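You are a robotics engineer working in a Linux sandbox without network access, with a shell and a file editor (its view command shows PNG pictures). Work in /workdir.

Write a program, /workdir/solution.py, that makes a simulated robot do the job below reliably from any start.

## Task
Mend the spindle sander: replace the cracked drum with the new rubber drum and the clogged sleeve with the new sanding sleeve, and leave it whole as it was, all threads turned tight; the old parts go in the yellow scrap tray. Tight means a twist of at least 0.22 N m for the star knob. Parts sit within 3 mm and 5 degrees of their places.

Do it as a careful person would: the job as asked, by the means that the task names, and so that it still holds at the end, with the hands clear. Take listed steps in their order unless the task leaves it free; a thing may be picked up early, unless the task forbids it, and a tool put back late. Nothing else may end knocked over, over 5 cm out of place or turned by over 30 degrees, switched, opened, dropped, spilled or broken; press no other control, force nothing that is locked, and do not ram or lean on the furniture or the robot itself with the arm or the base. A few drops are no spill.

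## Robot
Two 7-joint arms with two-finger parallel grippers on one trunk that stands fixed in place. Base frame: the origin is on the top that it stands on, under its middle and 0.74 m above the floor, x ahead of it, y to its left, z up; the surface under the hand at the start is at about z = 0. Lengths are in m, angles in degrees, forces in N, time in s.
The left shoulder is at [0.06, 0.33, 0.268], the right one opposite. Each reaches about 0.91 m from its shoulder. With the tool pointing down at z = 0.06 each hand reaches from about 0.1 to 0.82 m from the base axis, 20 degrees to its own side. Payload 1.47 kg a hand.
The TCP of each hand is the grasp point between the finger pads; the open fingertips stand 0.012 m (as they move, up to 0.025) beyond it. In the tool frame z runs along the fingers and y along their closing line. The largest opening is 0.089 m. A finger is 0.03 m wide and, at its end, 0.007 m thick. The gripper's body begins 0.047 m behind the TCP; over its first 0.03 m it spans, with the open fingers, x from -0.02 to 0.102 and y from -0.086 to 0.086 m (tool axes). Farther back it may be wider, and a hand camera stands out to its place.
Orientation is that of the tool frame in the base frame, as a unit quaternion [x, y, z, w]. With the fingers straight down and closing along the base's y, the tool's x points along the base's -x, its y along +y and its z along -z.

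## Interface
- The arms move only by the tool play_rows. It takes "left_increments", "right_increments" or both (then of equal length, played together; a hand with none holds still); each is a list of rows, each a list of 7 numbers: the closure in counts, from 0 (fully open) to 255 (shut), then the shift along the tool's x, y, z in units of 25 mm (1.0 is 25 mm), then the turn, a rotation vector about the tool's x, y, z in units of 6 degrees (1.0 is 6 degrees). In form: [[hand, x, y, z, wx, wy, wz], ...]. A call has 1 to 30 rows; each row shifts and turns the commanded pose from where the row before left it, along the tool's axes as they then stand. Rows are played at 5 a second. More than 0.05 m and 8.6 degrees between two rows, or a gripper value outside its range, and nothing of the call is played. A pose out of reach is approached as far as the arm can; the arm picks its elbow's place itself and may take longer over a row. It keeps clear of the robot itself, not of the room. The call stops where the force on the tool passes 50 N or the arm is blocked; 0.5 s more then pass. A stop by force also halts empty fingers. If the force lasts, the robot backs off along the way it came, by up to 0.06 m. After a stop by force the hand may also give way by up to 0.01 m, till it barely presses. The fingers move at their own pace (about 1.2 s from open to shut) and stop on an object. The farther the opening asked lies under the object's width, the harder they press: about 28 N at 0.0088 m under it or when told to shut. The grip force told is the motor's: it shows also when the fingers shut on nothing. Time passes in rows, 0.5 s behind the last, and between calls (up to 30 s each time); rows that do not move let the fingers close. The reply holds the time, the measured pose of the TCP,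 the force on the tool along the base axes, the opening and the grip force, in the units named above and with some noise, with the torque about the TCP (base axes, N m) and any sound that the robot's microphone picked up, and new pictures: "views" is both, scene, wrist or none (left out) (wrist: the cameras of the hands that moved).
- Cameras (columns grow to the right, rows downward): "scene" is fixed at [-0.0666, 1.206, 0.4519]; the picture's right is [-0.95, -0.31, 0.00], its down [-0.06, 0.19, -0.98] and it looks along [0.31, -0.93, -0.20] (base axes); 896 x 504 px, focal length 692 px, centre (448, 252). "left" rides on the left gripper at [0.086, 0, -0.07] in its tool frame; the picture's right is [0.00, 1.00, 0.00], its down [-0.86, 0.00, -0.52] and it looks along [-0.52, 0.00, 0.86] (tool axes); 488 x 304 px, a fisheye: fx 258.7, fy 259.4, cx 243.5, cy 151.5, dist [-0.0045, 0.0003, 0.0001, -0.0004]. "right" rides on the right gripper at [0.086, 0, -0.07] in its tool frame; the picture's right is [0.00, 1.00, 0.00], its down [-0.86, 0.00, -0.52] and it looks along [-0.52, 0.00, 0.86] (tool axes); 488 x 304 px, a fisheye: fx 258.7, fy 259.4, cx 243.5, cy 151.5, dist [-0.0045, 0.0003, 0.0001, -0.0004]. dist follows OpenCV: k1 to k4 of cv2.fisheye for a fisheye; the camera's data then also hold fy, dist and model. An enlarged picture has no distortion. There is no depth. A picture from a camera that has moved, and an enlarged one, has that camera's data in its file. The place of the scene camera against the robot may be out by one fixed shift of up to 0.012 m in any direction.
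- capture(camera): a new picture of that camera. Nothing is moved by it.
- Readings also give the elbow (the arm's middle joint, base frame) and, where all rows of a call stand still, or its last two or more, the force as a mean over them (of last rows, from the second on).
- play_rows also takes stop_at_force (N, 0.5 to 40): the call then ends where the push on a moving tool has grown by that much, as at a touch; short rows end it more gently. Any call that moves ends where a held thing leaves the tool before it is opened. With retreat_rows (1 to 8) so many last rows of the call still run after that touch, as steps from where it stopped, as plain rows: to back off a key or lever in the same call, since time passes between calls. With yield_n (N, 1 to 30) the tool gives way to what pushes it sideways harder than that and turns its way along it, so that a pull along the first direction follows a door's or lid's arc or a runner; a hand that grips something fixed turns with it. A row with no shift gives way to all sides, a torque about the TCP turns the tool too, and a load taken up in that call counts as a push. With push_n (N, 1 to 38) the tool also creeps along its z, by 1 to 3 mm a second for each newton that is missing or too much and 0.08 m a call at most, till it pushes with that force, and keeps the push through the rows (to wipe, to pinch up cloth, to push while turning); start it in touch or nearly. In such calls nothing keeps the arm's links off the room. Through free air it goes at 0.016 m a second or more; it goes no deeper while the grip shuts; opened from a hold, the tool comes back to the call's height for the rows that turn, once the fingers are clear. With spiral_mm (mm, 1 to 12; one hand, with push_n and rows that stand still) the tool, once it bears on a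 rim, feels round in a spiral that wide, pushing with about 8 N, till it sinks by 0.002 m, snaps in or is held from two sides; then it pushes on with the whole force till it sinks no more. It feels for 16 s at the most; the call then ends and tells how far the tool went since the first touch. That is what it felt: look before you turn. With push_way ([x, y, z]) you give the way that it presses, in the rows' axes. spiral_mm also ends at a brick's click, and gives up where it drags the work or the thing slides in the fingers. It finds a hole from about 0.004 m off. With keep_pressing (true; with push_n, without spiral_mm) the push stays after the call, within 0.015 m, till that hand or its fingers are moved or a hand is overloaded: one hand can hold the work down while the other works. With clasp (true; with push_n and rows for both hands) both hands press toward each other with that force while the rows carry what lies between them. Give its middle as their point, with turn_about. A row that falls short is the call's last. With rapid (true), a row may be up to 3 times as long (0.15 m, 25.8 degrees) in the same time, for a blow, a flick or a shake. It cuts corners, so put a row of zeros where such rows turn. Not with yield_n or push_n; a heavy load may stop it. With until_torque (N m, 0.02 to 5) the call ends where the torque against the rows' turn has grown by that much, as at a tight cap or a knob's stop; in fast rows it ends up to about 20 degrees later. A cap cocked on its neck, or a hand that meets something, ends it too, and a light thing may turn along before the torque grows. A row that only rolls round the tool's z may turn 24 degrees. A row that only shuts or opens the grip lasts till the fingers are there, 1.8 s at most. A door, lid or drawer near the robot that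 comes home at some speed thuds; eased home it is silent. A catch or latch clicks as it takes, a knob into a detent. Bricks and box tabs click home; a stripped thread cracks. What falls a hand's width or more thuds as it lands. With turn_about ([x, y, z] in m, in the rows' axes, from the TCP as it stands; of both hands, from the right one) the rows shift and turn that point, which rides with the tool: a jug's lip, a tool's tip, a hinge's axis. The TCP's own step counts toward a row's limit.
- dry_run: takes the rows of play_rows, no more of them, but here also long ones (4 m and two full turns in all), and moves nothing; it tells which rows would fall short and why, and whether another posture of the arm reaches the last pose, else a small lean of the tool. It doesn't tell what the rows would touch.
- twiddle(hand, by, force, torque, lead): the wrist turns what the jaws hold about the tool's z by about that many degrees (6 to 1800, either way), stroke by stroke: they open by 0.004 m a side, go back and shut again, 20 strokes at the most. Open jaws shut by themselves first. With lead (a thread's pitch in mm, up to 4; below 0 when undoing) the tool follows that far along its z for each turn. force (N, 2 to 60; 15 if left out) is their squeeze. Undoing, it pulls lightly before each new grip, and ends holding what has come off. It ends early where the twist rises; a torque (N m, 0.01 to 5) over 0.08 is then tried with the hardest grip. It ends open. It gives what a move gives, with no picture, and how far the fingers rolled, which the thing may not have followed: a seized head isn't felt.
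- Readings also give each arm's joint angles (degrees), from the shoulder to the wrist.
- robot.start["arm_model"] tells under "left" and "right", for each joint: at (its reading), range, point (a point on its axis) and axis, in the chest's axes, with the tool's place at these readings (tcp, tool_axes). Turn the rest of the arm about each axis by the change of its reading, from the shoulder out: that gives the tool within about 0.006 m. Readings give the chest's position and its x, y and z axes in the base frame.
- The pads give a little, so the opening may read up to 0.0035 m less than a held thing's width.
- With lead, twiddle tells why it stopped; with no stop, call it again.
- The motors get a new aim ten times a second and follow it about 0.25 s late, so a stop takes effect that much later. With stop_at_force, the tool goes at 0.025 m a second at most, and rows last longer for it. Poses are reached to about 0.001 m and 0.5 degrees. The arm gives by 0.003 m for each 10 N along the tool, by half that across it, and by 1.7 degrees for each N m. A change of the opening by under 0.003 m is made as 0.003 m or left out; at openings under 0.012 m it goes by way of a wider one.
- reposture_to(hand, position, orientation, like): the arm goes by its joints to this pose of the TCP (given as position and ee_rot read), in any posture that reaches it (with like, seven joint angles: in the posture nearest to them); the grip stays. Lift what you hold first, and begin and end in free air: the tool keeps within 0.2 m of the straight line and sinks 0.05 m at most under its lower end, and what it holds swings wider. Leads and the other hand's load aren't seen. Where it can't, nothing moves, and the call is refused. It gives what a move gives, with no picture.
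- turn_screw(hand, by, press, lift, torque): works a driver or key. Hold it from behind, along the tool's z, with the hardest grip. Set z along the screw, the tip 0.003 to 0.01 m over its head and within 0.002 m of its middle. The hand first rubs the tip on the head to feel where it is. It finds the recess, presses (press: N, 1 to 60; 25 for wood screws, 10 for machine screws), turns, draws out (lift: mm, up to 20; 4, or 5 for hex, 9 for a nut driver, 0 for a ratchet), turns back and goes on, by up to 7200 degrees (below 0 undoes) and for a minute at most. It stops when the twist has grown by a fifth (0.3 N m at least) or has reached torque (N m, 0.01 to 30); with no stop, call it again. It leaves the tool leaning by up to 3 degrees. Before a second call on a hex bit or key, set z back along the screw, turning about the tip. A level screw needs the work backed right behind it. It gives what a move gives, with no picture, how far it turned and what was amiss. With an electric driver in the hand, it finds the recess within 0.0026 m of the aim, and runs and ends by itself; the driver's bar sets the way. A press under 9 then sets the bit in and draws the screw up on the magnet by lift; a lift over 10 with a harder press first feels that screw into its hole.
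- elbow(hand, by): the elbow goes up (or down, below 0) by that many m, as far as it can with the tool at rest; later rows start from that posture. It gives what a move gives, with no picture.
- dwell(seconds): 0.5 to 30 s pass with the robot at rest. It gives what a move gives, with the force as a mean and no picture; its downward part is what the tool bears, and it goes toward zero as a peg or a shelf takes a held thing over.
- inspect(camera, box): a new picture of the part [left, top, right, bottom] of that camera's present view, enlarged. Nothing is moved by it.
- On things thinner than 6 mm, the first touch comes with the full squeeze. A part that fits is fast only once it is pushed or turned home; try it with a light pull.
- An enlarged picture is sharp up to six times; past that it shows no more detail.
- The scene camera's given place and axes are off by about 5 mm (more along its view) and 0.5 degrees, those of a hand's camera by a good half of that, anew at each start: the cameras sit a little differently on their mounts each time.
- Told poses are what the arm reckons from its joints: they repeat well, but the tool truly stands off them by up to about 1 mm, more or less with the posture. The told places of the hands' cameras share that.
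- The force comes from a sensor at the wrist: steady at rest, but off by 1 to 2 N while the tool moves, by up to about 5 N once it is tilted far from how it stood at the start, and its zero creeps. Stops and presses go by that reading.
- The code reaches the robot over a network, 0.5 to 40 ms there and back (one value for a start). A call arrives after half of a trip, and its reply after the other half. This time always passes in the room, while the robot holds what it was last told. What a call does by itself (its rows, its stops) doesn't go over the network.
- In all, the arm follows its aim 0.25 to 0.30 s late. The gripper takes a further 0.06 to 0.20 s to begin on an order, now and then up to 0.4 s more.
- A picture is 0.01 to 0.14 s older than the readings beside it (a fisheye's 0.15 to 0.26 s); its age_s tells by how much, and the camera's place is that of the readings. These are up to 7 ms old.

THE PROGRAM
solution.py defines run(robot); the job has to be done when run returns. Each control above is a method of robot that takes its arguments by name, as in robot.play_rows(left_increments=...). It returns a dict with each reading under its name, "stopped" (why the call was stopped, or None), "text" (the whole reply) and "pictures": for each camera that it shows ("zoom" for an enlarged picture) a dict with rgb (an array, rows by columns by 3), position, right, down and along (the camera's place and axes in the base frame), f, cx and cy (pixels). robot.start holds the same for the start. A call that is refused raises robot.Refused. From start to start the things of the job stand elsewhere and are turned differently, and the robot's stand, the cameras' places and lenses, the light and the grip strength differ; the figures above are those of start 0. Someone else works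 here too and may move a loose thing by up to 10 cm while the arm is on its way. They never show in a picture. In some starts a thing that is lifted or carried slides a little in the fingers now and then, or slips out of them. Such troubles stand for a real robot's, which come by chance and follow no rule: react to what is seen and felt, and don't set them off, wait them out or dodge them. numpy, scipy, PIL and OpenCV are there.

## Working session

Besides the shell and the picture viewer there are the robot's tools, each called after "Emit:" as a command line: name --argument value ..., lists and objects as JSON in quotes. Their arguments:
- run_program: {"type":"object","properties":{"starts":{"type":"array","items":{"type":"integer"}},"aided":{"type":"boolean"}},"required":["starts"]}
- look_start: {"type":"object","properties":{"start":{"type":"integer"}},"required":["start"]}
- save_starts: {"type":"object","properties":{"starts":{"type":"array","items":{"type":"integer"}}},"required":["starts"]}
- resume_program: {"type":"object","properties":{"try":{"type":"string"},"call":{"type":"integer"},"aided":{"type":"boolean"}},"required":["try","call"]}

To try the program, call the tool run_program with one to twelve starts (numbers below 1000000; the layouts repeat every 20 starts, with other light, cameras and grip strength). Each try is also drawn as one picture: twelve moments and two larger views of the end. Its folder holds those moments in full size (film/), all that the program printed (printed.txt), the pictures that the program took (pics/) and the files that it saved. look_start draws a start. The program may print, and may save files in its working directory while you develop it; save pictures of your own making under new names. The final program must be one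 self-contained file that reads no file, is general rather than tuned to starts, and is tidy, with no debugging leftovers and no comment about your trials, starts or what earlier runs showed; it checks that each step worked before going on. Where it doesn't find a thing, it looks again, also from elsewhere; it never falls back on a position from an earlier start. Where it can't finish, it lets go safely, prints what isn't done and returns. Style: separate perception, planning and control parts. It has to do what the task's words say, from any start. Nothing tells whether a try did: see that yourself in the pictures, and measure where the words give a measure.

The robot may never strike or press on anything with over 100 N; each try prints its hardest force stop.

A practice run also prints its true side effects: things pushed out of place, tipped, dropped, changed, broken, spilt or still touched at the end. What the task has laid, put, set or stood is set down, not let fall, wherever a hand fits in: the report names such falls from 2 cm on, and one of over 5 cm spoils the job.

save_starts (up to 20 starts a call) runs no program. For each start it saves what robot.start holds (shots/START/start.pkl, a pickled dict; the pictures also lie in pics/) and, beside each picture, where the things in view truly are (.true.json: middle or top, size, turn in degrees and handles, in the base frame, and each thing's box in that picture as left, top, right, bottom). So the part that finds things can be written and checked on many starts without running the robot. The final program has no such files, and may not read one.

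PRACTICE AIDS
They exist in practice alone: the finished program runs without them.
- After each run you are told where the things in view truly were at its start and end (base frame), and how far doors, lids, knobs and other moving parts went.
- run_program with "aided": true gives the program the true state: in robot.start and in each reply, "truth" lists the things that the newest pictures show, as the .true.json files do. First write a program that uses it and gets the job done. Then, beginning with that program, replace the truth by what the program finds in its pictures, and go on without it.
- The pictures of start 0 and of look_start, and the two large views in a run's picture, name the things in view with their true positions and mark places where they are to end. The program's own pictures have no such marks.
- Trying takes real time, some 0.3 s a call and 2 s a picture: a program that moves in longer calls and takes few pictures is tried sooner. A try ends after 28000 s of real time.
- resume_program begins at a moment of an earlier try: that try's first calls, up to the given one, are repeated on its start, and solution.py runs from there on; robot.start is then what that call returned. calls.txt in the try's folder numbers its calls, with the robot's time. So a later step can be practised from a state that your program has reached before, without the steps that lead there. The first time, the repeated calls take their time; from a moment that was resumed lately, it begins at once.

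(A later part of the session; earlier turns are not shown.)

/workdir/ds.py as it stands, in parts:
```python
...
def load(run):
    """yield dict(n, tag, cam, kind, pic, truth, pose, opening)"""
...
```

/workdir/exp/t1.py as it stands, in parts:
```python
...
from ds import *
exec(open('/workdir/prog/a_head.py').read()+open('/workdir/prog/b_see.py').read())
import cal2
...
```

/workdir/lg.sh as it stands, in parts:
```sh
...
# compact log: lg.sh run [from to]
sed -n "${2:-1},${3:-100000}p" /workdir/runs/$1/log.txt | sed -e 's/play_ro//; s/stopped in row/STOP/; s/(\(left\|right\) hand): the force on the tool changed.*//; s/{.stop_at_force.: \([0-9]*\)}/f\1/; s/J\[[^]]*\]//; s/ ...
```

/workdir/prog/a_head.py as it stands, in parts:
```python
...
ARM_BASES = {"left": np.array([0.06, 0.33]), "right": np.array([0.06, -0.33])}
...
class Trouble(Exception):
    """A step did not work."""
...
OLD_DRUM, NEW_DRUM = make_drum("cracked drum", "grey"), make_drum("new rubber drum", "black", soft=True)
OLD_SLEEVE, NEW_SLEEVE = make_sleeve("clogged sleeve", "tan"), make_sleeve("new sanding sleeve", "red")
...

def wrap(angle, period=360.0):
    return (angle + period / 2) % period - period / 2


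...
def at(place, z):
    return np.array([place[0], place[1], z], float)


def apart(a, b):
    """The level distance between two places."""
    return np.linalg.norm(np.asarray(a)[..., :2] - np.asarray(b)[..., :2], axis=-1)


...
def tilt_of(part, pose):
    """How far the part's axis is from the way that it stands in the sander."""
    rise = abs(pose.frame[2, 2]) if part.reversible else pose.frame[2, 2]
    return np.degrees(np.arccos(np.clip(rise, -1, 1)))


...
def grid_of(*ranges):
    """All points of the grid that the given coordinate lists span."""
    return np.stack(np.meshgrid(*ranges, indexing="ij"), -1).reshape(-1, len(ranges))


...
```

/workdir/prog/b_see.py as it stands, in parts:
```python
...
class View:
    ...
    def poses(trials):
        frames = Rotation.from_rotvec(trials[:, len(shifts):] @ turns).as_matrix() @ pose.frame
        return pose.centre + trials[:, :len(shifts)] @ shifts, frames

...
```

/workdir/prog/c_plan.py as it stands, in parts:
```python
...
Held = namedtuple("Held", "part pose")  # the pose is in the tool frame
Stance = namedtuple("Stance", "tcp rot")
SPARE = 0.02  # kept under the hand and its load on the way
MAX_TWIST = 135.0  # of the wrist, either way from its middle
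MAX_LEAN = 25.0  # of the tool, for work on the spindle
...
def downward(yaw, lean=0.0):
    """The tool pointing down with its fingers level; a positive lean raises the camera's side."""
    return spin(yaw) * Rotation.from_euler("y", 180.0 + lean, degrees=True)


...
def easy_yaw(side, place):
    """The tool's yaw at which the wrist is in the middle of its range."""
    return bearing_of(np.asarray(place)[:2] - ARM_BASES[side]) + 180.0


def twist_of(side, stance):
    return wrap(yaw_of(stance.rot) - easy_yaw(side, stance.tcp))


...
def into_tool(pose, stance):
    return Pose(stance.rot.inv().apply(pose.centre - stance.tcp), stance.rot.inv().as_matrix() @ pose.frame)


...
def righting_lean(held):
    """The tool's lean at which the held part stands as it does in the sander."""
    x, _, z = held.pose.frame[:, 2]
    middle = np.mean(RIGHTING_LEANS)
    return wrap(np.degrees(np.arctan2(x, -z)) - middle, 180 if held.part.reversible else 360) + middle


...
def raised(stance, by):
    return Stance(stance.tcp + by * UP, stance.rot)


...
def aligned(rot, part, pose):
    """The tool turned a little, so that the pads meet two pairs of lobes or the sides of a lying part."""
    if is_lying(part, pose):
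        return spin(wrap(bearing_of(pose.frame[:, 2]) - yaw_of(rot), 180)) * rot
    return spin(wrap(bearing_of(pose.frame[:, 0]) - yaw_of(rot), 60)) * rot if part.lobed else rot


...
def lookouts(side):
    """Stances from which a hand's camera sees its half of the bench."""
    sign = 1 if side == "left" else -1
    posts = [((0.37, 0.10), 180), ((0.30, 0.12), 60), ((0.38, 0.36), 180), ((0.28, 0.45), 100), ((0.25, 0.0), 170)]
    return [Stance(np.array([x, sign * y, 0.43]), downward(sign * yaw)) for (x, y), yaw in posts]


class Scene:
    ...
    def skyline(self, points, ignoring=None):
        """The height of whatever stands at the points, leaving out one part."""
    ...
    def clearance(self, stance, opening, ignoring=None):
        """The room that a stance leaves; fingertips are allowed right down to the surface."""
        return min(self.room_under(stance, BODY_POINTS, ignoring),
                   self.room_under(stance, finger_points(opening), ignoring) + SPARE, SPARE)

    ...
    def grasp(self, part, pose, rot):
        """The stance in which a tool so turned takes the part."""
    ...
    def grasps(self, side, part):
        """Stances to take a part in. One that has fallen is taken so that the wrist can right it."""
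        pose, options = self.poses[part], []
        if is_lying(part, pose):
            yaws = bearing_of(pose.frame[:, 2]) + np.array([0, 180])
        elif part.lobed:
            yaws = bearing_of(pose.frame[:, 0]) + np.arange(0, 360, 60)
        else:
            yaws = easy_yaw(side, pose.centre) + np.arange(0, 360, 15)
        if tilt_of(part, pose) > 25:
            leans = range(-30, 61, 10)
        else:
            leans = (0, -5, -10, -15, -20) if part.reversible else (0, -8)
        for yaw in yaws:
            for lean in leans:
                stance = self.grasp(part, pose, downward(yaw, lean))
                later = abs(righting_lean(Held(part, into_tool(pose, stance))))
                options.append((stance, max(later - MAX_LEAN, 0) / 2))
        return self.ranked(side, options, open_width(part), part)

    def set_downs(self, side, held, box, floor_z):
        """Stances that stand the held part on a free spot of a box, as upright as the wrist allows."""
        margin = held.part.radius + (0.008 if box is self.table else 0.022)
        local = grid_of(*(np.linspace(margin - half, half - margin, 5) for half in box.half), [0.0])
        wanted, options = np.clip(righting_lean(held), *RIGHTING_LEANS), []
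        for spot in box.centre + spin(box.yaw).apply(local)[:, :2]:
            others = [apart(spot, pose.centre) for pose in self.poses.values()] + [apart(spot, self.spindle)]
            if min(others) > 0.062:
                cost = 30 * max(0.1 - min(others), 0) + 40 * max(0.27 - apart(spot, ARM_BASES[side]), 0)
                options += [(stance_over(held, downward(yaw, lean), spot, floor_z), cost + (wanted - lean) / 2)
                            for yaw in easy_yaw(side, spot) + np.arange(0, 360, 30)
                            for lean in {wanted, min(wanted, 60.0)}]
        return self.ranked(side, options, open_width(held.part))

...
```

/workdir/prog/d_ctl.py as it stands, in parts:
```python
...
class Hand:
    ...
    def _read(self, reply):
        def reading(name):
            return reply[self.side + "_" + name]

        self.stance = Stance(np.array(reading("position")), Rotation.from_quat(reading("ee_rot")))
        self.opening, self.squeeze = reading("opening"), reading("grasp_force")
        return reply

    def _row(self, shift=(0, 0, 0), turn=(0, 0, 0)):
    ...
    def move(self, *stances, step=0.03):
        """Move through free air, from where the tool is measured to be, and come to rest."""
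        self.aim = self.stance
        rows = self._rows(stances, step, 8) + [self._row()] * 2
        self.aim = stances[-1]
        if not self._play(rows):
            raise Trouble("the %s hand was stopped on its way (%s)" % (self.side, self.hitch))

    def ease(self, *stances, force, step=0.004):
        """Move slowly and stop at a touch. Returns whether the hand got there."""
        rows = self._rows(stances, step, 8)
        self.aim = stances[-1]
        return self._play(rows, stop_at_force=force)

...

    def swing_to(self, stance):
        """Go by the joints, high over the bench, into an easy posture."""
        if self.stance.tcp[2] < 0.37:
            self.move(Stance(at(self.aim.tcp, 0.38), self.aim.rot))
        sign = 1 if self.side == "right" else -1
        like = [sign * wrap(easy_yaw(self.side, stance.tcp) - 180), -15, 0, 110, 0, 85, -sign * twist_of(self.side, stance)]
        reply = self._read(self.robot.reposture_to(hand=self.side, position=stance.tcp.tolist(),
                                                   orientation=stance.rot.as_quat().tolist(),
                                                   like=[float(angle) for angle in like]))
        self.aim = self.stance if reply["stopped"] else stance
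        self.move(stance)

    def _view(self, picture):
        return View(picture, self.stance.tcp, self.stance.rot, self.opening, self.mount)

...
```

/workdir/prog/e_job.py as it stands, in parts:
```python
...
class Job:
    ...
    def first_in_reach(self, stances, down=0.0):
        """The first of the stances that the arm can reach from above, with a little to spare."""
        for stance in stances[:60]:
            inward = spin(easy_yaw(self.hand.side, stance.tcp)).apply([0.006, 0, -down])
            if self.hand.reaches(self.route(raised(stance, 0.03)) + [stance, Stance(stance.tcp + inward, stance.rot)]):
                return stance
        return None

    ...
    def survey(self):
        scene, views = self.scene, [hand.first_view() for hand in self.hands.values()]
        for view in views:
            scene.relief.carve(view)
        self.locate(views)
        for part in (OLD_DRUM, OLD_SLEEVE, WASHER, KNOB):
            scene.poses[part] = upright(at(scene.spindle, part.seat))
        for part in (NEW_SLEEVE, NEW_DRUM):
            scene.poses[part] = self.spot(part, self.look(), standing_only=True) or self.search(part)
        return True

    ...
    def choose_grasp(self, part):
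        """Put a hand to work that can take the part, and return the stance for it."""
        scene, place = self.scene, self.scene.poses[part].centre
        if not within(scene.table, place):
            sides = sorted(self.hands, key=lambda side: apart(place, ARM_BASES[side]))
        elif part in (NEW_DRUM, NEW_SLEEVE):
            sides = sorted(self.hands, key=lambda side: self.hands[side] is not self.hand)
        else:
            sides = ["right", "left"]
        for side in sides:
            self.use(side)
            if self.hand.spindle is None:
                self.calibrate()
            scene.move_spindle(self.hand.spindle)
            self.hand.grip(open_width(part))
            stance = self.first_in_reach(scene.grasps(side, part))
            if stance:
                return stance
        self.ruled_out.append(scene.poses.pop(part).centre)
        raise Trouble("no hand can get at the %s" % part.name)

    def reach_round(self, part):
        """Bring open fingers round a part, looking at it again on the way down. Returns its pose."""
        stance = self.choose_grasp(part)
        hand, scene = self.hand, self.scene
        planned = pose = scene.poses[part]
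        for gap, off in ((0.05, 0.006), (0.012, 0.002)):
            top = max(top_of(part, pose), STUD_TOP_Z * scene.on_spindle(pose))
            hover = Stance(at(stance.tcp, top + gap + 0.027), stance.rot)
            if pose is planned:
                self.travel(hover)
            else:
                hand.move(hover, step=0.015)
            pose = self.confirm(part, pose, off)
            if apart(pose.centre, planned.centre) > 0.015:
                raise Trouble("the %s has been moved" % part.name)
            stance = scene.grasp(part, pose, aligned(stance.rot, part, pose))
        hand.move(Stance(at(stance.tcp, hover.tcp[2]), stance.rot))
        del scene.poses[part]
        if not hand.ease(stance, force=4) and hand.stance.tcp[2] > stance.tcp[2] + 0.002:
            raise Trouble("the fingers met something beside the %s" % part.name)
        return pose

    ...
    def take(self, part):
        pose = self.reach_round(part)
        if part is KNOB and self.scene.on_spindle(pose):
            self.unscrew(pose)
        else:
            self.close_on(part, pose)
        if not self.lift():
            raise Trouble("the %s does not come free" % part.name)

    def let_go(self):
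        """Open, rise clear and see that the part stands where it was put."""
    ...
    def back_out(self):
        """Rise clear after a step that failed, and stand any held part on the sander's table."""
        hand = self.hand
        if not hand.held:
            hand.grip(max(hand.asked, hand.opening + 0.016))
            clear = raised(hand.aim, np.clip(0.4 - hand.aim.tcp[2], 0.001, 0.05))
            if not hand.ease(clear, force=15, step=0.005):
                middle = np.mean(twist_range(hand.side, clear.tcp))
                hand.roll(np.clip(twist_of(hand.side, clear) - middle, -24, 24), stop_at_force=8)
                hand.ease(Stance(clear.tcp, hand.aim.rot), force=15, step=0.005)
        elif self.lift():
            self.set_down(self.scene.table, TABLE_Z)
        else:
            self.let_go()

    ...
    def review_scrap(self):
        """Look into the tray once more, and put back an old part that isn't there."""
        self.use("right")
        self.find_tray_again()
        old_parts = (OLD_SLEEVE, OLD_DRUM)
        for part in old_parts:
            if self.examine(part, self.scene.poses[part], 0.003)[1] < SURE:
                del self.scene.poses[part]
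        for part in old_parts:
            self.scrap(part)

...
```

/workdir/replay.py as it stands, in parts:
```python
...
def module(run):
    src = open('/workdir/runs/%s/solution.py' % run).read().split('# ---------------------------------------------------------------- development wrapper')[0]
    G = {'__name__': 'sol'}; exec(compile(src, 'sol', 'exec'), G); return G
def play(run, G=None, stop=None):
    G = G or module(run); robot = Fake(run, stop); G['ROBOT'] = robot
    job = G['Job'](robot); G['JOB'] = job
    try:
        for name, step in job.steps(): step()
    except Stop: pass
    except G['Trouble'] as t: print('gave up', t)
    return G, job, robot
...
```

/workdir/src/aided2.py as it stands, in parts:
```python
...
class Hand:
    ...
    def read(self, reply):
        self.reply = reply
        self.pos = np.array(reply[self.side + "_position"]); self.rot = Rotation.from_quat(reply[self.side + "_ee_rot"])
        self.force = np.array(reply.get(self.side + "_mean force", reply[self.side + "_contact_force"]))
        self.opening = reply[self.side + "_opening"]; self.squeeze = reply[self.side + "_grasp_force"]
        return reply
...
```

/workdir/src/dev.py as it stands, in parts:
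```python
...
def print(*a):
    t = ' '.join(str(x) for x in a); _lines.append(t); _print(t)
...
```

```bash
cd /workdir; cat > ed.py <<'EOF'
def edit(p, pairs):
    p='/workdir/prog/'+p
    s=open(p).read()
    for a,b in pairs:
        assert s.count(a)==1, (s.count(a), a)
        s=s.replace(a,b)
    open(p,'w').write(s)
EOF
python3 - <<'EOF'
from ed import edit
edit('c_plan.py', [
('''        if tilt_of(part, pose) > 25:
            leans = range(-30, 61, 10)
        else:
            leans = (0, -5, -10, -15, -20) if part.reversible else (0, -8)
        for yaw in yaws:
            for lean in leans:
                stance = self.grasp(part, pose, downward(yaw, lean))
                later = abs(righting_lean(Held(part, into_tool(pose, stance))))
                options.append((stance, max(later - MAX_LEAN, 0) / 2))
''','''        if tilt_of(part, pose) > 25:
            leans, rises = range(-30, 61, 10), [0.0]
        elif part.reversible:
            leans, rises = (10, 0, -5, -10, -15, -20), [0.0, 0.012]
        else:
            leans, rises = (0, -8), [0.0]
        for yaw, lean, rise in grid_of(yaws, leans, rises):
            stance = raised(self.grasp(part, pose, downward(yaw, lean)), rise)
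            later = abs(righting_lean(Held(part, into_tool(pose, stance))))
            options.append((stance, max(later - MAX_LEAN, 0) / 2 + 400 * rise))
'''),
('''                cost = 30 * max(0.1 - min(others), 0) + 40 * max(0.27 - apart(spot, ARM_BASES[side]), 0)
''','''                to_fetch = [apart(spot, pose.centre) for part, pose in self.poses.items() if part in NEW_PARTS]
                cost = (30 * max(0.1 - min(others), 0) + 40 * max(0.27 - apart(spot, ARM_BASES[side]), 0)
                        + 10 * max(0.25 - min(to_fetch, default=1.0), 0) * (box is self.table))
'''),
])
edit('a_head.py', [('''

def wrap(''','''OLD_PARTS, NEW_PARTS = (OLD_SLEEVE, OLD_DRUM), (NEW_SLEEVE, NEW_DRUM)


def wrap(''')])
edit('d_ctl.py', [
('''    def swing_to(self, stance):
        """Go by the joints, high over the bench, into an easy posture."""
        if self.stance.tcp[2] < 0.37:
            self.move(Stance(at(self.aim.tcp, 0.38), self.aim.rot))
        sign = 1 if self.side == "right" else -1
        like = [sign * wrap(easy_yaw(self.side, stance.tcp) - 180), -15, 0, 110, 0, 85, -sign * twist_of(self.side, stance)]
''','''    def swing_to(self, stance, flipped=False):
        """Go by the joints, high over the bench, into an easy posture.

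        With the wrist flipped, the hand hangs on the near side of the forearm and gets closer to its own base.
        """
        if self.stance.tcp[2] < SWING_Z - 0.01:
            self.move(Stance(at(self.aim.tcp, SWING_Z), self.aim.rot))
        sign = 1 if self.side == "right" else -1
        roll = -sign * twist_of(self.side, stance)
        flip = np.copysign(160, roll)
        like = [sign * wrap(easy_yaw(self.side, stance.tcp) - 180), -15, 0, 110]
        like += [flip, -85, roll - flip] if flipped else [0, 85, roll]
'''),
('''    def _view(self''','''    def unflip(self):
        if self.flipped:
            self.swing_to(lookouts(self.side)[0])

    def _view(self'''),
('''reading("opening"), reading("grasp_force")
''','''reading("opening"), reading("grasp_force")
        self.flipped = abs(reading("joint angles")[4]) > 110
'''),
])
edit('c_plan.py', [('''MAX_TWIST = 135.0''','''SWING_Z = 0.38  # the least height at which an arm changes its posture
MAX_TWIST = 135.0''')])
edit('e_job.py', [
('elif part in (NEW_DRUM, NEW_SLEEVE):','elif part in NEW_PARTS:'),
('for part in (NEW_SLEEVE, NEW_DRUM):','for part in NEW_PARTS:'),
('''        old_parts = (OLD_SLEEVE, OLD_DRUM)
        for part in old_parts:
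            if''','''        for part in OLD_PARTS:
            if'''),
('for part in old_parts:','for part in OLD_PARTS:'),
('''            stance = self.first_in_reach(scene.grasps(side, part))
            if stance:
                return stance
''','''            stances = scene.grasps(side, part)
            stance = self.first_in_reach(stances)
            if stances and not stance and apart(place, ARM_BASES[side]) < 0.22:
                self.hand.swing_to(Stance(at(stances[0].tcp, SWING_Z), stances[0].rot), flipped=True)
                stance = self.first_in_reach(stances)
            if stance:
                return stance
'''),
('''        planned = pose = scene.poses[part]
''','''        planned = pose = scene.poses[part]
        rise = stance.tcp[2] - scene.grasp(part, pose, stance.rot).tcp[2]
'''),
('stance = scene.grasp(part, pose, aligned(stance.rot, part, pose))','stance = raised(scene.grasp(part, pose, aligned(stance.rot, part, pose)), rise)'),
('''            raise Trouble("the %s does not come free" % part.name)
''','''            raise Trouble("the %s does not come free" % part.name)
        self.hand.unflip()
'''),
('''                hand.ease(Stance(clear.tcp, hand.aim.rot), force=15, step=0.005)
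''','''                hand.ease(Stance(clear.tcp, hand.aim.rot), force=15, step=0.005)
            hand.unflip()
'''),
])
EOF
grep -n "like\b" prog/d_ctl.py; grep " r repostu" runs/017_start37/log.txt | cut -c1-170 | head -3; ./build.sh dev
```

```text
118:        like = [sign * wrap(easy_yaw(self.side, stance.tcp) - 180), -15, 0, 110]
119:        like += [flip, -85, roll - flip] if flipped else [0, 85, roll]
122:                                                   like=[float(angle) for angle in like]))
  #4 r repostu  t10 p[0.3697, -0.1001, 0.4297] yaw-180 F[0.0, -0.2, -0.1] M[0.04, 0.0, 0.0] o0.0887 g0 J[36, -14, 0, 98, 0, 96, 36]  
  #193 r repostu  t279 p[0.2645, -0.5901, 0.42] yaw128 F[0.1, 0.0, 0.5] M[0.0, 0.02, -0.01] o0.0561 g0 J[-51, -25, 0, 109, 0, 95, 0]  
  #242 r repostu  t343 p[0.3703, -0.0995, 0.4295] yaw-180 F[0.1, -0.6, 0.6] M[0.09, 0.01, -0.01] o0.0561 g0 J[34, -14, 1, 98, 0, 95, 36]  
1639 solution.py
```

Emit:
run_program --starts '[37,61,62,63,64,65,66,68]' --aided true

```text
start 37: the program ran to its end; ended at 553 s after 375 calls; force stops 0; side effects: none; picture: runs/020_start37/film.png
truly, at the start (base frame, m): new rubber drum middle [0.166, 0.236, 0.03], turned 98.0 degrees; new sanding sleeve middle [0.304, 0.265, 0.03], turned -27.0 degrees; clamp washer middle [0.215, 0.03, 0.17], turned -90.0 degrees; star knob middle [0.215, 0.03, 0.189], turned -90.0 degrees; clogged sleeve middle [0.215, 0.03, 0.134], turned -90.0 degrees; yellow scrap tray top [0.22, -0.225, 0.004], turned -90.0 degrees; leaflet middle [0.453, -0.298, 0.133], turned -89.0 degrees; spindle sander middle [0.22, 0.03, 0.093], turned -90.0 degrees
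truly, at the end (base frame, m): new rubber drum middle [0.215, 0.03, 0.134], turned 18.0 degrees; new sanding sleeve middle [0.215, 0.03, 0.134], turned -77.0 degrees; clamp washer middle [0.215, 0.03, 0.17], turned -83.0 degrees; star knob middle [0.215, 0.03, 0.189], turned 107.0 degrees; cracked drum middle [0.233, -0.273, 0.034], turned -139.0 degrees; clogged sleeve middle [0.249, -0.177, 0.034], turned -118.0 degrees; yellow scrap tray top [0.22, -0.225, 0.004], turned -90.0 degrees; yellow scrap tray middle [0.22, -0.225, 0.018], turned -90.0 degrees; leaflet middle [0.453, -0.298, 0.133], turned -89.0 degrees; spindle sander middle [0.22, 0.03, 0.093], turned -90.0 degrees
Done: find the sander, the tray and the new parts
Done: take off the star knob
Done: take off the clamp washer
Done: put the clogged sleeve in the tray
Done: put the cracked drum in the tray
Done: fit the new rubber drum
Done: fit the new sanding sleeve
Done: refit the clamp washer
Done: screw the star knob on tight
Done: see that both old parts are in the tray

start 61: the program ran to its end; ended at 561 s after 354 calls; force stops 0; side effects: none; picture: runs/020_start61/film.png
truly, at the start (base frame, m): new rubber drum middle [0.197, 0.162, 0.03], turned 147.0 degrees; new sanding sleeve middle [0.341, 0.257, 0.03], turned -122.0 degrees; clamp washer middle [0.265, -0.07, 0.17], turned -90.0 degrees; star knob middle [0.265, -0.07, 0.189], turned -90.0 degrees; clogged sleeve middle [0.265, -0.07, 0.134], turned -90.0 degrees; yellow scrap tray top [0.27, -0.325, 0.004], turned -90.0 degrees; spindle sander middle [0.27, -0.07, 0.093], turned -90.0 degrees; leaflet middle [0.596, -0.217, 0.133], turned -91.0 degrees
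truly, at the end (base frame, m): new rubber drum middle [0.265, -0.07, 0.134], turned 122.0 degrees; new sanding sleeve middle [0.265, -0.07, 0.134], turned -169.0 degrees; clamp washer middle [0.265, -0.07, 0.17], turned -92.0 degrees; star knob middle [0.265, -0.07, 0.189], turned 99.0 degrees; cracked drum middle [0.305, -0.303, 0.034], turned -135.0 degrees; clogged sleeve middle [0.302, -0.373, 0.034], turned -149.0 degrees; yellow scrap tray top [0.27, -0.325, 0.004], turned -90.0 degrees; yellow scrap tray middle [0.27, -0.325, 0.018], turned -90.0 degrees; spindle sander middle [0.27, -0.07, 0.093], turned -90.0 degrees; leaflet middle [0.596, -0.217, 0.133], turned -91.0 degrees
Done: find the sander, the tray and the new parts
Done: take off the star knob
Done: take off the clamp washer
Done: put the clogged sleeve in the tray
Done: put the cracked drum in the tray
Done: fit the new rubber drum
Done: fit the new sanding sleeve
Done: refit the clamp washer
Done: screw the star knob on tight
Done: see that both old parts are in the tray

start 62: the program ran to its end; ended at 525 s after 351 calls; force stops 0; side effects: none; picture: runs/020_start62/film.png
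truly, at the start (base frame, m): new rubber drum middle [0.42, 0.014, 0.03], turned 163.0 degrees; new sanding sleeve middle [0.184, 0.211, 0.03], turned -57.0 degrees; clamp washer middle [0.265, -0.07, 0.17], turned -90.0 degrees; star knob middle [0.265, -0.07, 0.189], turned -90.0 degrees; clogged sleeve middle [0.265, -0.07, 0.134], turned -90.0 degrees; yellow scrap tray top [0.27, -0.325, 0.004], turned -90.0 degrees; spindle sander middle [0.27, -0.07, 0.093], turned -90.0 degrees; leaflet middle [0.53, -0.366, 0.133], turned -88.0 degrees
truly, at the end (base frame, m): new rubber drum middle [0.265, -0.07, 0.134], turned 111.0 degrees; new sanding sleeve middle [0.265, -0.069, 0.134], turned -76.0 degrees; clamp washer middle [0.265, -0.07, 0.17], turned -91.0 degrees; star knob middle [0.265, -0.07, 0.189], turned 99.0 degrees; cracked drum middle [0.309, -0.296, 0.034], turned -134.0 degrees; clogged sleeve middle [0.308, -0.367, 0.034], turned -150.0 degrees; yellow scrap tray top [0.27, -0.325, 0.004], turned -90.0 degrees; yellow scrap tray middle [0.27, -0.325, 0.018], turned -90.0 degrees; leaflet middle [0.53, -0.366, 0.133], turned -88.0 degrees; spindle sander middle [0.27, -0.07, 0.093], turned -90.0 degrees
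Done: find the sander, the tray and the new parts
Done: take off the star knob
Done: take off the clamp washer
Done: put the clogged sleeve in the tray
Done: put the cracked drum in the tray
Done: fit the new rubber drum
Done: fit the new sanding sleeve
Done: refit the clamp washer
Done: screw the star knob on tight
Done: see that both old parts are in the tray

start 63: the program ran to its end; ended at 536 s after 356 calls; force stops 0; side effects: none; picture: runs/020_start63/film.png
truly, at the start (base frame, m): new rubber drum middle [0.374, 0.276, 0.03], turned 75.0 degrees; new sanding sleeve middle [0.191, 0.287, 0.03], turned -52.0 degrees; clamp washer middle [0.215, 0.08, 0.17], turned -90.0 degrees; star knob middle [0.215, 0.08, 0.189], turned -90.0 degrees; clogged sleeve middle [0.215, 0.08, 0.134], turned -90.0 degrees; yellow scrap tray top [0.22, -0.175, 0.004], turned -90.0 degrees; spindle sander middle [0.22, 0.08, 0.093], turned -90.0 degrees
truly, at the end (base frame, m): new rubber drum middle [0.215, 0.08, 0.134], turned 26.0 degrees; new sanding sleeve middle [0.215, 0.08, 0.134], turned -108.0 degrees; clamp washer middle [0.215, 0.081, 0.17], turned -89.0 degrees; star knob middle [0.215, 0.08, 0.189], turned 118.0 degrees; cracked drum middle [0.252, -0.221, 0.034], turned -131.0 degrees; clogged sleeve middle [0.25, -0.149, 0.034], turned -116.0 degrees; yellow scrap tray top [0.22, -0.175, 0.004], turned -90.0 degrees; yellow scrap tray middle [0.22, -0.175, 0.018], turned -90.0 degrees; leaflet middle [0.461, -0.233, 0.133], turned -99.0 degrees; spindle sander middle [0.22, 0.08, 0.093], turned -90.0 degrees
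Done: find the sander, the tray and the new parts
Done: take off the star knob
Done: take off the clamp washer
Done: put the clogged sleeve in the tray
Done: put the cracked drum in the tray
Done: fit the new rubber drum
Done: fit the new sanding sleeve
Done: refit the clamp washer
Done: screw the star knob on tight
Done: see that both old parts are in the tray

start 64: the program ran to its end; ended at 555 s after 361 calls; force stops 0; side effects: none; picture: runs/020_start64/film.png
truly, at the start (base frame, m): new rubber drum middle [0.447, 0.276, 0.03], turned 65.0 degrees; new sanding sleeve middle [0.32, 0.392, 0.03], turned 124.0 degrees; clamp washer middle [0.265, 0.13, 0.17], turned -90.0 degrees; star knob middle [0.265, 0.13, 0.189], turned -90.0 degrees; clogged sleeve middle [0.265, 0.13, 0.134], turned -90.0 degrees; yellow scrap tray top [0.27, -0.125, 0.004], turned -90.0 degrees; leaflet middle [0.604, -0.041, 0.133], turned -92.0 degrees; spindle sander middle [0.27, 0.13, 0.093], turned -90.0 degrees; oil can middle [0.63, 0.57, 0.093], turned -70.0 degrees; yellow scrap tray middle [0.27, -0.125, 0.018], turned -90.0 degrees
truly, at the end (base frame, m): new rubber drum middle [0.265, 0.13, 0.134], turned 28.0 degrees; new sanding sleeve middle [0.266, 0.129, 0.134], turned 64.0 degrees; clamp washer middle [0.265, 0.131, 0.17], turned -106.0 degrees; star knob middle [0.265, 0.13, 0.189], turned 111.0 degrees; cracked drum middle [0.253, -0.099, 0.034], turned -105.0 degrees; clogged sleeve middle [0.283, -0.17, 0.034], turned -121.0 degrees; yellow scrap tray top [0.27, -0.125, 0.004], turned -90.0 degrees; yellow scrap tray middle [0.27, -0.125, 0.018], turned -90.0 degrees; spindle sander middle [0.27, 0.13, 0.093], turned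 -90.0 degrees; leaflet middle [0.604, -0.041, 0.133], turned -92.0 degrees
Done: find the sander, the tray and the new parts
Done: take off the star knob
Done: take off the clamp washer
Trying again: the right hand was stopped on its way (right hand out of reach, approached as far as the arm can)
Done: put the clogged sleeve in the tray
Done: put the cracked drum in the tray
Done: fit the new rubber drum
Done: fit the new sanding sleeve
Done: refit the clamp washer
Done: screw the star knob on tight
Done: see that both old parts are in the tray

start 65: the program ran to its end; ended at 662 s after 519 calls; force stops 0; side effects: none; picture: runs/020_start65/film.png
truly, at the start (base frame, m): new rubber drum middle [0.292, 0.209, 0.03], turned -128.0 degrees; new sanding sleeve middle [0.182, 0.276, 0.03], turned 88.0 degrees; clamp washer middle [0.265, 0.03, 0.17], turned -90.0 degrees; star knob middle [0.265, 0.03, 0.189], turned -90.0 degrees; clogged sleeve middle [0.265, 0.03, 0.134], turned -90.0 degrees; yellow scrap tray top [0.27, -0.225, 0.004], turned -90.0 degrees; leaflet middle [0.545, -0.123, 0.133], turned -101.0 degrees
truly, at the end (base frame, m): new sanding sleeve middle [0.266, 0.03, 0.134], turned 13.0 degrees; clamp washer middle [0.265, 0.03, 0.17], turned -89.0 degrees; star knob middle [0.265, 0.03, 0.189], turned 107.0 degrees; cracked drum middle [0.308, -0.273, 0.034], turned -137.0 degrees; clogged sleeve middle [0.303, -0.201, 0.034], turned -123.0 degrees; yellow scrap tray top [0.27, -0.225, 0.004], turned -90.0 degrees; yellow scrap tray middle [0.27, -0.225, 0.018], turned -90.0 degrees; spindle sander middle [0.27, 0.03, 0.093], turned -90.0 degrees; leaflet middle [0.545, -0.123, 0.133], turned -101.0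 degrees
Done: find the sander, the tray and the new parts
Done: take off the star knob
Done: take off the clamp washer
Done: put the clogged sleeve in the tray
Done: put the cracked drum in the tray
Done: fit the new rubber drum
Trying again: the fingers met something beside the new sanding sleeve
Trying again: the fingers met something beside the new sanding sleeve
Trying again: the fingers met something beside the new sanding sleeve
Trying again: the fingers met something beside the new sanding sleeve
Trying again: the fingers met something beside the new sanding sleeve
Done: fit the new sanding sleeve
Done: refit the clamp washer
Done: screw the star knob on tight
Done: see that both old parts are in the tray

start 66: the program ran to its end; ended at 557 s after 353 calls; force stops 0; side effects: none; picture: runs/020_start66/film.png
truly, at the start (base frame, m): new rubber drum middle [0.159, 0.204, 0.03], turned -138.0 degrees; new sanding sleeve middle [0.257, 0.128, 0.03], turned 165.0 degrees; clamp washer middle [0.265, -0.07, 0.17], turned -90.0 degrees; star knob middle [0.265, -0.07, 0.189], turned -90.0 degrees; clogged sleeve middle [0.265, -0.07, 0.134], turned -90.0 degrees; yellow scrap tray top [0.27, -0.325, 0.004], turned -90.0 degrees; spindle sander middle [0.27, -0.07, 0.093], turned -90.0 degrees; leaflet middle [0.575, -0.244, 0.133], turned -85.0 degrees; yellow scrap tray middle [0.27, -0.325, 0.018], turned -90.0 degrees
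truly, at the end (base frame, m): new rubber drum middle [0.265, -0.069, 0.134], turned -147.0 degrees; new sanding sleeve middle [0.265, -0.07, 0.134], turned 43.0 degrees; clamp washer middle [0.265, -0.07, 0.17], turned -92.0 degrees; star knob middle [0.265, -0.07, 0.189], turned 95.0 degrees; cracked drum middle [0.305, -0.301, 0.034], turned -135.0 degrees; clogged sleeve middle [0.301, -0.372, 0.034], turned -151.0 degrees; yellow scrap tray top [0.27, -0.325, 0.004], turned -90.0 degrees; yellow scrap tray middle [0.27, -0.325, 0.018], turned -90.0 degrees; spindle sander middle [0.27, -0.07, 0.093], turned -90.0 degrees; leaflet middle [0.575, -0.244, 0.133], turned -85.0 degrees
Done: find the sander, the tray and the new parts
Done: take off the star knob
Done: take off the clamp washer
Done: put the clogged sleeve in the tray
Done: put the cracked drum in the tray
Done: fit the new rubber drum
Done: fit the new sanding sleeve
Done: refit the clamp washer
Done: screw the star knob on tight
Done: see that both old parts are in the tray

start 68: the program ran to its end; ended at 576 s after 369 calls; force stops 0; side effects: none; picture: runs/020_start68/film.png
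truly, at the start (base frame, m): new rubber drum middle [0.236, 0.158, 0.03], turned -131.0 degrees; new sanding sleeve middle [0.21, 0.236, 0.03], turned -150.0 degrees; clamp washer middle [0.265, -0.07, 0.17], turned -90.0 degrees; star knob middle [0.265, -0.07, 0.189], turned -90.0 degrees; clogged sleeve middle [0.265, -0.07, 0.134], turned -90.0 degrees; yellow scrap tray top [0.27, -0.325, 0.004], turned -90.0 degrees; spindle sander middle [0.27, -0.07, 0.093], turned -90.0 degrees; leaflet middle [0.504, -0.242, 0.133], turned -85.0 degrees
truly, at the end (base frame, m): new rubber drum middle [0.265, -0.07, 0.134], turned -150.0 degrees; new sanding sleeve middle [0.265, -0.071, 0.134], turned 179.0 degrees; clamp washer middle [0.265, -0.07, 0.17], turned -91.0 degrees; star knob middle [0.265, -0.07, 0.189], turned 97.0 degrees; cracked drum middle [0.303, -0.302, 0.034], turned -136.0 degrees; clogged sleeve middle [0.302, -0.373, 0.034], turned -152.0 degrees; yellow scrap tray top [0.27, -0.325, 0.004], turned -90.0 degrees; yellow scrap tray middle [0.27, -0.325, 0.018], turned -90.0 degrees; leaflet middle [0.504, -0.242, 0.133], turned -85.0 degrees; spindle sander middle [0.27, -0.07, 0.093], turned -90.0 degrees
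Done: find the sander, the tray and the new parts
Trying again: the star knob is not where it was expected
Done: take off the star knob
Done: take off the clamp washer
Done: put the clogged sleeve in the tray
Done: put the cracked drum in the tray
Done: fit the new rubber drum
Done: fit the new sanding sleeve
Done: refit the clamp washer
Done: screw the star knob on tight
Done: see that both old parts are in the tray
```

```bash
cd /workdir; python3 troubles.py 020; for s in 64 68; do echo == $s; grep -B7 -A3 "Trying again" runs/020_start$s/log.txt | sed -e 's/play_ro//; s/, /,/g' | cut -c1-290; done; echo == 65; grep -B9 "Trying again" runs/020_start65/log.txt | sed -e 's/play_ro//; s/, /,/g' | cut -c1-290 | head -32
```

```text
020_start37 #262 slide new sanding sleeve [-0.9 -0.5  3.5] tilt 0->0
020_start61 
020_start62 
020_start63 
020_start64 
020_start65 
020_start66 #242 slide new sanding sleeve [0.8 0.4 6.5] tilt 0->0
020_start68 
== 64
  #151 r   t204 p[0.2359,0.2174,0.1897] yaw-107 F[2.6,-1.4,-1.8] M[0.07,0.06,0.02] o0.0652 g0 J[39,26,39,94,-18,65,11]  
  #152 dry {'right hand would fall short': 'row 1 (row 1: the arm would meet the other arm; short by 0.012 m and 0.0 degrees; another posture of the arm reaches 
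  #153 dry {'right hand would fall short': 'row 1 (row 1: the arm would meet the other arm; short by 0.012 m and 0.0 degrees; another posture of the arm reaches 
  #154 dry {'right hand would fall short': 'row 1 (row 1: the arm would meet the other arm; short by 0.033 m and 0.0 degrees; another posture of the arm reaches 
  #155 dry {'right hand would fall short': 'row 1 (row 1: the arm would meet the other arm; short by 0.012 m and 0.0 degrees; another posture of the arm reaches 
  #156 dry {'right hand would fall short': 'row 1 (row 1: the arm would meet the other arm; short by 0.033 m and 0.0 degrees; another posture of the arm reaches 
  #158 r   t205 p[0.2358,0.2173,0.1901] yaw-107 F[2.7,-1.4,-2.6] M[0.03,-0.03,0.0] o0.0652 g0 J[39,26,39,94,-18,65,11]  {'right hand out of reach,approached as far as the arm can': 'row 1 (row 1: the arm would meet the other arm; short by 0.023 m and 0.0 degrees)'}
Trying again: the right hand was stopped on its way (right hand out of reach,approached as far as the arm can)
  #159 r   t206 p[0.2393,0.2146,0.1865] yaw-108 F[7.2,-3.9,-7.4] M[0.07,-0.08,0.04] o0.0787 g0 J[39,27,39,94,-18,65,11]  {'the left upper arm leant on something,up to 10 N': ''}
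  #160 r  {'stop_at_force': 15} t209 p[0.2417,0.2152,0.2386] yaw-108 F[9.0,-4.4,-5.9] M[0.16,0.16,0.03] o0.0787 g0 J[39,24,40,88,-16,72,9]  {'the left upper arm leant on something,up to 12 N': ''}
  #161 r   t210 p[0.2381,0.2177,0.2444] yaw-108 F[5.0,-3.3,1.9] M[0.29,0.48,0.08] o0.0647 g0 J[39,24,40,88,-15,72,9]  {'the left upper arm leant on something,up to 10 N': ''}
== 68
  #35 r   t44 p[0.2666,-0.0708,0.2504] yaw-129 F[-0.2,-0.1,0.1] M[0.0,-0.03,0.0] o0.0889 g0 J[50,-28,1,139,0,68,0]  
  #36 inspect  {'camera': 'right','box': [176,43,309,176]}
  #37 r   t47 p[0.2668,-0.0711,0.2505] yaw141 F[0.1,0.1,0.2] M[-0.02,0.01,0.01] o0.0889 g0 J[33,-29,15,139,8,69,82]  
  #38 inspect  {'camera': 'right','box': [176,42,309,175]}
  #39 r   t49 p[0.2668,-0.0711,0.2504] yaw141 F[0.0,0.0,0.0] M[-0.01,0.0,0.0] o0.0608 g0 J[33,-29,15,139,8,69,82]  
  #41 r   t53 p[0.2651,-0.0705,0.2779] yaw-120 F[0.0,0.0,0.2] M[0.0,-0.01,0.0] o0.0608 g0 J[52,-29,0,135,0,73,-7]  
  #42 inspect  {'camera': 'right','box': [192,85,299,192]}
Trying again: the star knob is not where it was expected
  #43 r   t54 p[0.2651,-0.0705,0.2791] yaw-120 F[0.0,-0.1,0.1] M[0.02,-0.02,0.0] o0.0768 g0 J[52,-29,0,135,0,73,-7]  
  #44 r  {'stop_at_force': 15} t57 p[0.2646,-0.0707,0.3287] yaw-120 F[-0.2,0.2,-0.1] M[-0.04,-0.03,0.0] o0.0768 g0 J[52,-29,0,127,0,81,-7]  
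  #45 r   t58 p[0.2646,-0.0707,0.3287] yaw-120 F[-0.2,0.4,0.0] M[-0.06,-0.03,0.0] o0.0889 g0 J[52,-29,0,127,0,81,-7]  
== 65
  #238 dry {'left hand would fall short': 'row 5,6 (row 5: joint 2,4 at its end (1 is at the shoulder); short by 0.021 m and 0.0 degrees; another posture of th
  #239 dry {'left hand would fall short': 'row 5,6 (row 5: joint 2,4 at its end (1 is at the shoulder); short by 0.031 m and 0.0 degrees; another posture of th
  #240 dry {'left hand would fall short': "row 4,5,6 (row 4: the arm would meet the robot's body; short by 0.039 m and 0.0 degrees; no clear posture reaches th
  #242 l   t336 p[0.1779,0.2782,0.1367] yaw172 F[0.4,0.5,0.2] M[-0.07,0.07,0.02] o0.0651 g0 J[21,-68,-1,176,1,82,12]  
  #243 inspect  {'camera': 'left','box': [174,38,311,175]}
  #244 l   t338 p[0.1841,0.2776,0.098] yaw172 F[0.5,0.5,0.2] M[-0.07,0.1,0.01] o0.0651 g0 J[13,-63,8,181,9,72,4]  
  #245 inspect  {'camera': 'left','box': [169,66,319,216]}
  #246 l   t339 p[0.1832,0.2765,0.098] yaw172 F[0.5,0.4,0.4] M[-0.05,0.08,0.0] o0.0651 g0 J[10,-64,13,181,13,73,2]  
  #247 l  {'stop_at_force': 4} t340 p[0.1826,0.2767,0.0948] yaw172 F[0.5,0.5,0.1] M[-0.08,0.09,0.02] o0.0651 g0 J[3,-65,23,181,22,74,-4]  {'left hand out of reach,approached as far as the arm can': "row 2 (row 2: the arm would meet the robot's body; short by 0.004 m and 0.0 degrees)"}
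Trying again: the fingers met something beside the new sanding sleeve
--
  #269 dry {'left hand would fall short': 'row 4,5 (row 4: joint 2,4 at its end (1 is at the shoulder); short by 0.018 m and 0.0 degrees; another posture of th
  #270 dry {'left hand would fall short': 'row 4,5 (row 4: joint 2,4 at its end (1 is at the shoulder); short by 0.021 m and 0.0 degrees; another posture of th
  #271 dry {'left hand would fall short': 'row 4,5 (row 4: joint 2,4 at its end (1 is at the shoulder); short by 0.026 m and 0.0 degrees; another posture of th
  #273 l   t359 p[0.1826,0.2774,0.1355] yaw172 F[0.8,0.3,0.4] M[-0.04,0.12,0.01] o0.0659 g0 J[1,-69,18,175,17,83,-4]  
  #274 inspect  {'camera': 'left','box': [173,41,310,178]}
  #275 l   t360 p[0.1829,0.2779,0.0982] yaw172 F[0.5,0.3,0.2] M[-0.05,0.09,0.01] o0.0659 g0 J[2,-65,22,180,22,75,-4]  
  #276 inspect  {'camera': 'left','box': [169,64,319,214]}
  #277 l   t362 p[0.1828,0.2779,0.0982] yaw172 F[0.5,0.2,0.4] M[-0.03,0.1,0.01] o0.0659 g0 J[3,-66,23,180,22,75,-4]  
  #278 l  {'stop_at_force': 4} t363 p[0.1829,0.2777,0.0942] yaw172 F[0.6,0.4,0.4] M[-0.06,0.1,0.0] o0.0659 g0 J[3,-65,23,181,22,74,-4]  {'left hand out of reach,approached as far as the arm can': "row 2 (row 2: the arm would meet the robot's body; short by 0.003 m and 0.0 degrees)"}
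Trying again: the fingers met something beside the new sanding sleeve
--
  #300 dry {'left hand would fall short': 'row 4,5 (row 4: joint 2,4 at its end (1 is at the shoulder); short by 0.021 m and 0.0 degrees; another posture of th
  #301 dry {'left hand would fall short': 'row 2,3,4,5 (row 2: joint 2,4 at its end (1 is at the shoulder); short by 0.018 m and 8.0 degrees; another posture
  #302 dry {'left hand would fall short': 'row 4,5 (row 4: joint 2,4 at its end (1 is at the shoulder); short by 0.026 m and 0.0 degrees; another posture of th
  #304 l   t381 p[0.1827,0.2777,0.1354] yaw-173 F[0.6,0.3,0.2] M[-0.03,0.11,-0.01] o0.0659 g0 J[-3,-71,20,175,21,85,5]  
  #305 inspect  {'camera': 'left','box': [174,41,311,178]}
  #306 l   t383 p[0.1824,0.2777,0.0981] yaw-173 F[0.9,0.3,0.2] M[-0.04,0.14,0.0] o0.0659 g0 J[0,-68,24,181,25,77,5]  
  #307 inspect  {'camera': 'left','box': [168,65,318,215]}
  #308 l   t384 p[0.1825,0.2777,0.0981] yaw-173 F[0.9,0.1,0.0] M[0.0,0.16,-0.01] o0.0659 g0 J[-1,-67,24,180,25,77,5]  
  #309 l  {'stop_at_force': 4} t385 p[0.1835,0.2777,0.0959] yaw-173 F[1.1,0.4,0.2] M[-0.06,0.19,0.01] o0.0659 g0 J[-1,-66,24,180,25,76,5]  {'left hand out of reach,approached as far as the arm can': "row 2 (row 2: the arm would meet the robot's body; short by 0.004 m and 0.0 degrees)"}
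Trying again: the fingers met something beside the new sanding sleeve
```

```bash
cd /workdir; grep -c "leant" runs/0[12]*/log.txt | grep -v ":0"; cat > exp/j4.py <<'EOF'
import pickle, glob, numpy as np
from scipy.spatial.transform import Rotation as R
rows=[]
for f in sorted(glob.glob('/workdir/runs/017_*/log.pkl')+glob.glob('/workdir/runs/020_*/log.pkl')):
    for n,name,kw,tag,d,tr in pickle.load(open(f,'rb')):
        if name!='play_rows': continue
        side='left' if 'left_increments' in kw else 'right'
        p=np.array(d[side+'_position']); rot=R.from_quat(d[side+'_ee_rot']); J=d[side+'_joint angles']
        back=p-0.247*rot.apply([0,0,1]); gap=np.linalg.norm(back-[0.06,0.33 if side=='left' else -0.33,0.268])
        if p[2]<0.075 and gap<0.24 and abs(J[4])<110: rows.append((round(gap,3),f[14:25],side[0],[int(j) for j in J]))
seen=set()
for r in sorted(rows):
    k=(r[1],r[2],round(r[0],2))
    if k not in seen: print(r); seen.add(k)
EOF
python3 exp/j4.py; sed -n '/#14[0-9] /,/#151 /p' runs/020_start64/log.txt | sed -e 's/play_ro//; s/, /,/g' | cut -c1-200 | tail -16
```

```text
runs/020_start64/log.txt:4
(np.float64(0.167), '017_start54', 'l', [57, -115, -81, 181, -76, 118, 47])
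(np.float64(0.17), '020_start65', 'l', [56, -103, -79, 181, -69, 104, 82])
(np.float64(0.175), '020_start37', 'l', [71, -92, -69, 181, -60, 91, 89])
(np.float64(0.179), '020_start68', 'l', [74, -86, -72, 180, -72, 85, 43])
(np.float64(0.183), '020_start63', 'l', [51, -70, -60, 181, -53, 76, 48])
(np.float64(0.184), '017_start32', 'l', [71, -67, -58, 181, -50, 73, 45])
(np.float64(0.186), '017_start32', 'l', [71, -70, -55, 180, -47, 76, 45])
(np.float64(0.186), '020_start66', 'l', [87, -66, -58, 180, -54, 70, 34])
(np.float64(0.188), '017_start37', 'r', [52, -63, -55, 180, -55, 63, 34])
(np.float64(0.188), '020_start37', 'r', [51, -62, -54, 181, -54, 62, 33])
(np.float64(0.195), '020_start62', 'l', [92, -79, -71, 177, -67, 84, 44])
(np.float64(0.202), '017_start54', 'r', [53, -45, 22, 181, 23, 43, 45])
(np.float64(0.215), '017_start54', 'r', [38, -37, 14, 179, 14, 37, -9])
(np.float64(0.22), '017_start30', 'l', [1, -33, -15, 178, -15, 35, 6])
(np.float64(0.22), '020_start61', 'l', [34, -35, 24, 178, 23, 37, -1])
(np.float64(0.226), '020_start63', 'r', [18, -33, 16, 177, 15, 36, -9])
        T clamp washer [0.265,0.13,0.198] yaw -90.0 tilt 0  in tool [-0.8  0.2 24.7]
  #141 dry {'right hand would fall short': 'row 2,3,4,5 (row 2: the arm would meet the other arm; short by 0.019 m and 2.0 degrees; no clear posture reaches t
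  #143 r   t195 p[0.2355,0.2184,0.1554] yaw-108 F[-0.1,0.0,-0.2] M[0.02,-0.02,0.0] o0.0277 g28 J[40,29,38,96,-20,61,13]  
        T clamp washer [0.235,0.217,0.131] yaw -84.0 tilt 0  in tool [-1.5 -0.  24.4]
  #144 inspect  {'camera': 'right','box': [172,135,302,265]}
  #145 r   t196 p[0.2355,0.2185,0.1555] yaw-108 F[0.1,-0.1,-0.1] M[0.02,0.0,0.0] o0.0277 g28 J[40,29,38,96,-20,61,13]  
        T clamp washer [0.235,0.218,0.131] yaw -84.0 tilt 0  in tool [-0.7 -0.3 24.5]
  #146 r  {'stop_at_force': 4} t198 p[0.235,0.2179,0.135] yaw-108 F[0.0,-0.1,-0.4] M[0.03,0.01,-0.01] o0.0277 g28 J[40,30,38,98,-21,58,14]  
        T clamp washer [0.234,0.217,0.11] yaw -84.0 tilt 0  in tool [-1.2 -0.6 25. ]
  #147 r  {'stop_at_force': 3} t199 p[0.2349,0.2187,0.1305] yaw-108 F[-0.2,-0.2,0.4] M[0.04,-0.04,0.0] o0.0277 g28 J[40,31,37,98,-21,58,14] stopped in row 5 (right hand): the force on the tool changed
        T clamp washer [0.234,0.218,0.106] yaw -84.0 tilt 0  in tool [-1.  -0.6 24.5]
  #148 r   t200 p[0.2349,0.2186,0.1304] yaw-108 F[0.0,-0.1,0.3] M[0.03,0.0,0.0] o0.0456 g0 J[40,31,37,98,-21,58,14]  
  #149 r   t202 p[0.2353,0.218,0.1905] yaw-107 F[0.2,-0.2,0.0] M[0.03,0.04,-0.01] o0.0456 g0 J[39,26,39,94,-18,65,11]  
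  #150 inspect  {'camera': 'right','box': [188,92,287,191]}
Done: take off the clamp washer
  #151 r   t204 p[0.2359,0.2174,0.1897] yaw-107 F[2.6,-1.4,-1.8] M[0.07,0.06,0.02] o0.0652 g0 J[39,26,39,94,-18,65,11]  
```

```bash
cd /workdir; cat > exp/q1.py <<'EOF'
import sys; sys.path.insert(0,'/workdir')
import replay, numpy as np, cv2
run=sys.argv[1]; G=replay.module(run); G['print']=lambda *a:None
G,job,robot=replay.play(run,G,int(sys.argv[2]))
sc=job.scene; print(sc.table, {p.name:np.round(q.centre,3).tolist() for p,q in sc.poses.items()})
pts=G['level_grid'](0.004,0.0); h=sc.skyline(pts)
im=cv2.applyColorMap(np.clip(h/0.3*255,0,255).astype(np.uint8),cv2.COLORMAP_TURBO)[::-1,::-1]
cv2.imwrite('/workdir/exp/o.png',cv2.resize(im,None,fx=3,fy=3,interpolation=cv2.INTER_NEAREST))
if job.hand.held:
    for s in sc.set_downs(job.hand.side,job.hand.held,sc.table,0.1)[:14]: print(np.round(s.tcp,3), round(G['twist_of'](job.hand.side,s)), round(sc.clearance(s,0.066),3))
EOF
python3 exp/q1.py 020_start64 141
```

```text
Box(centre=array([0.26487431, 0.13283759]), yaw=np.float64(0.06021827646116301), half=array([0.09 , 0.115])) {'cracked drum': [0.265, 0.13, 0.134], 'clogged sleeve': [0.265, 0.13, 0.134], 'new sanding sleeve': [0.323, 0.397, 0.03], 'new rubber drum': [0.449, 0.281, 0.03], 'star knob': [0.296, 0.046, 0.113]}
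[0.205 0.218 0.13 ] 0 0.02
[0.235 0.218 0.13 ] 0 0.02
[0.265 0.218 0.13 ] 0 0.02
[0.205 0.048 0.13 ] 30 0.02
[0.295 0.219 0.13 ] 0 0.02
[0.325 0.219 0.13 ] 0 0.02
[0.325 0.176 0.13 ] 0 0.02
[0.265 0.219 0.13 ] 30 0.02
[0.265 0.218 0.13 ] -30 0.02
[0.206 0.048 0.13 ] -60 0.02
[0.295 0.219 0.13 ] 30 0.02
[0.295 0.218 0.13 ] -30 0.02
[0.325 0.218 0.13 ] -30 0.02
[0.325 0.219 0.13 ] 30 0.02
```

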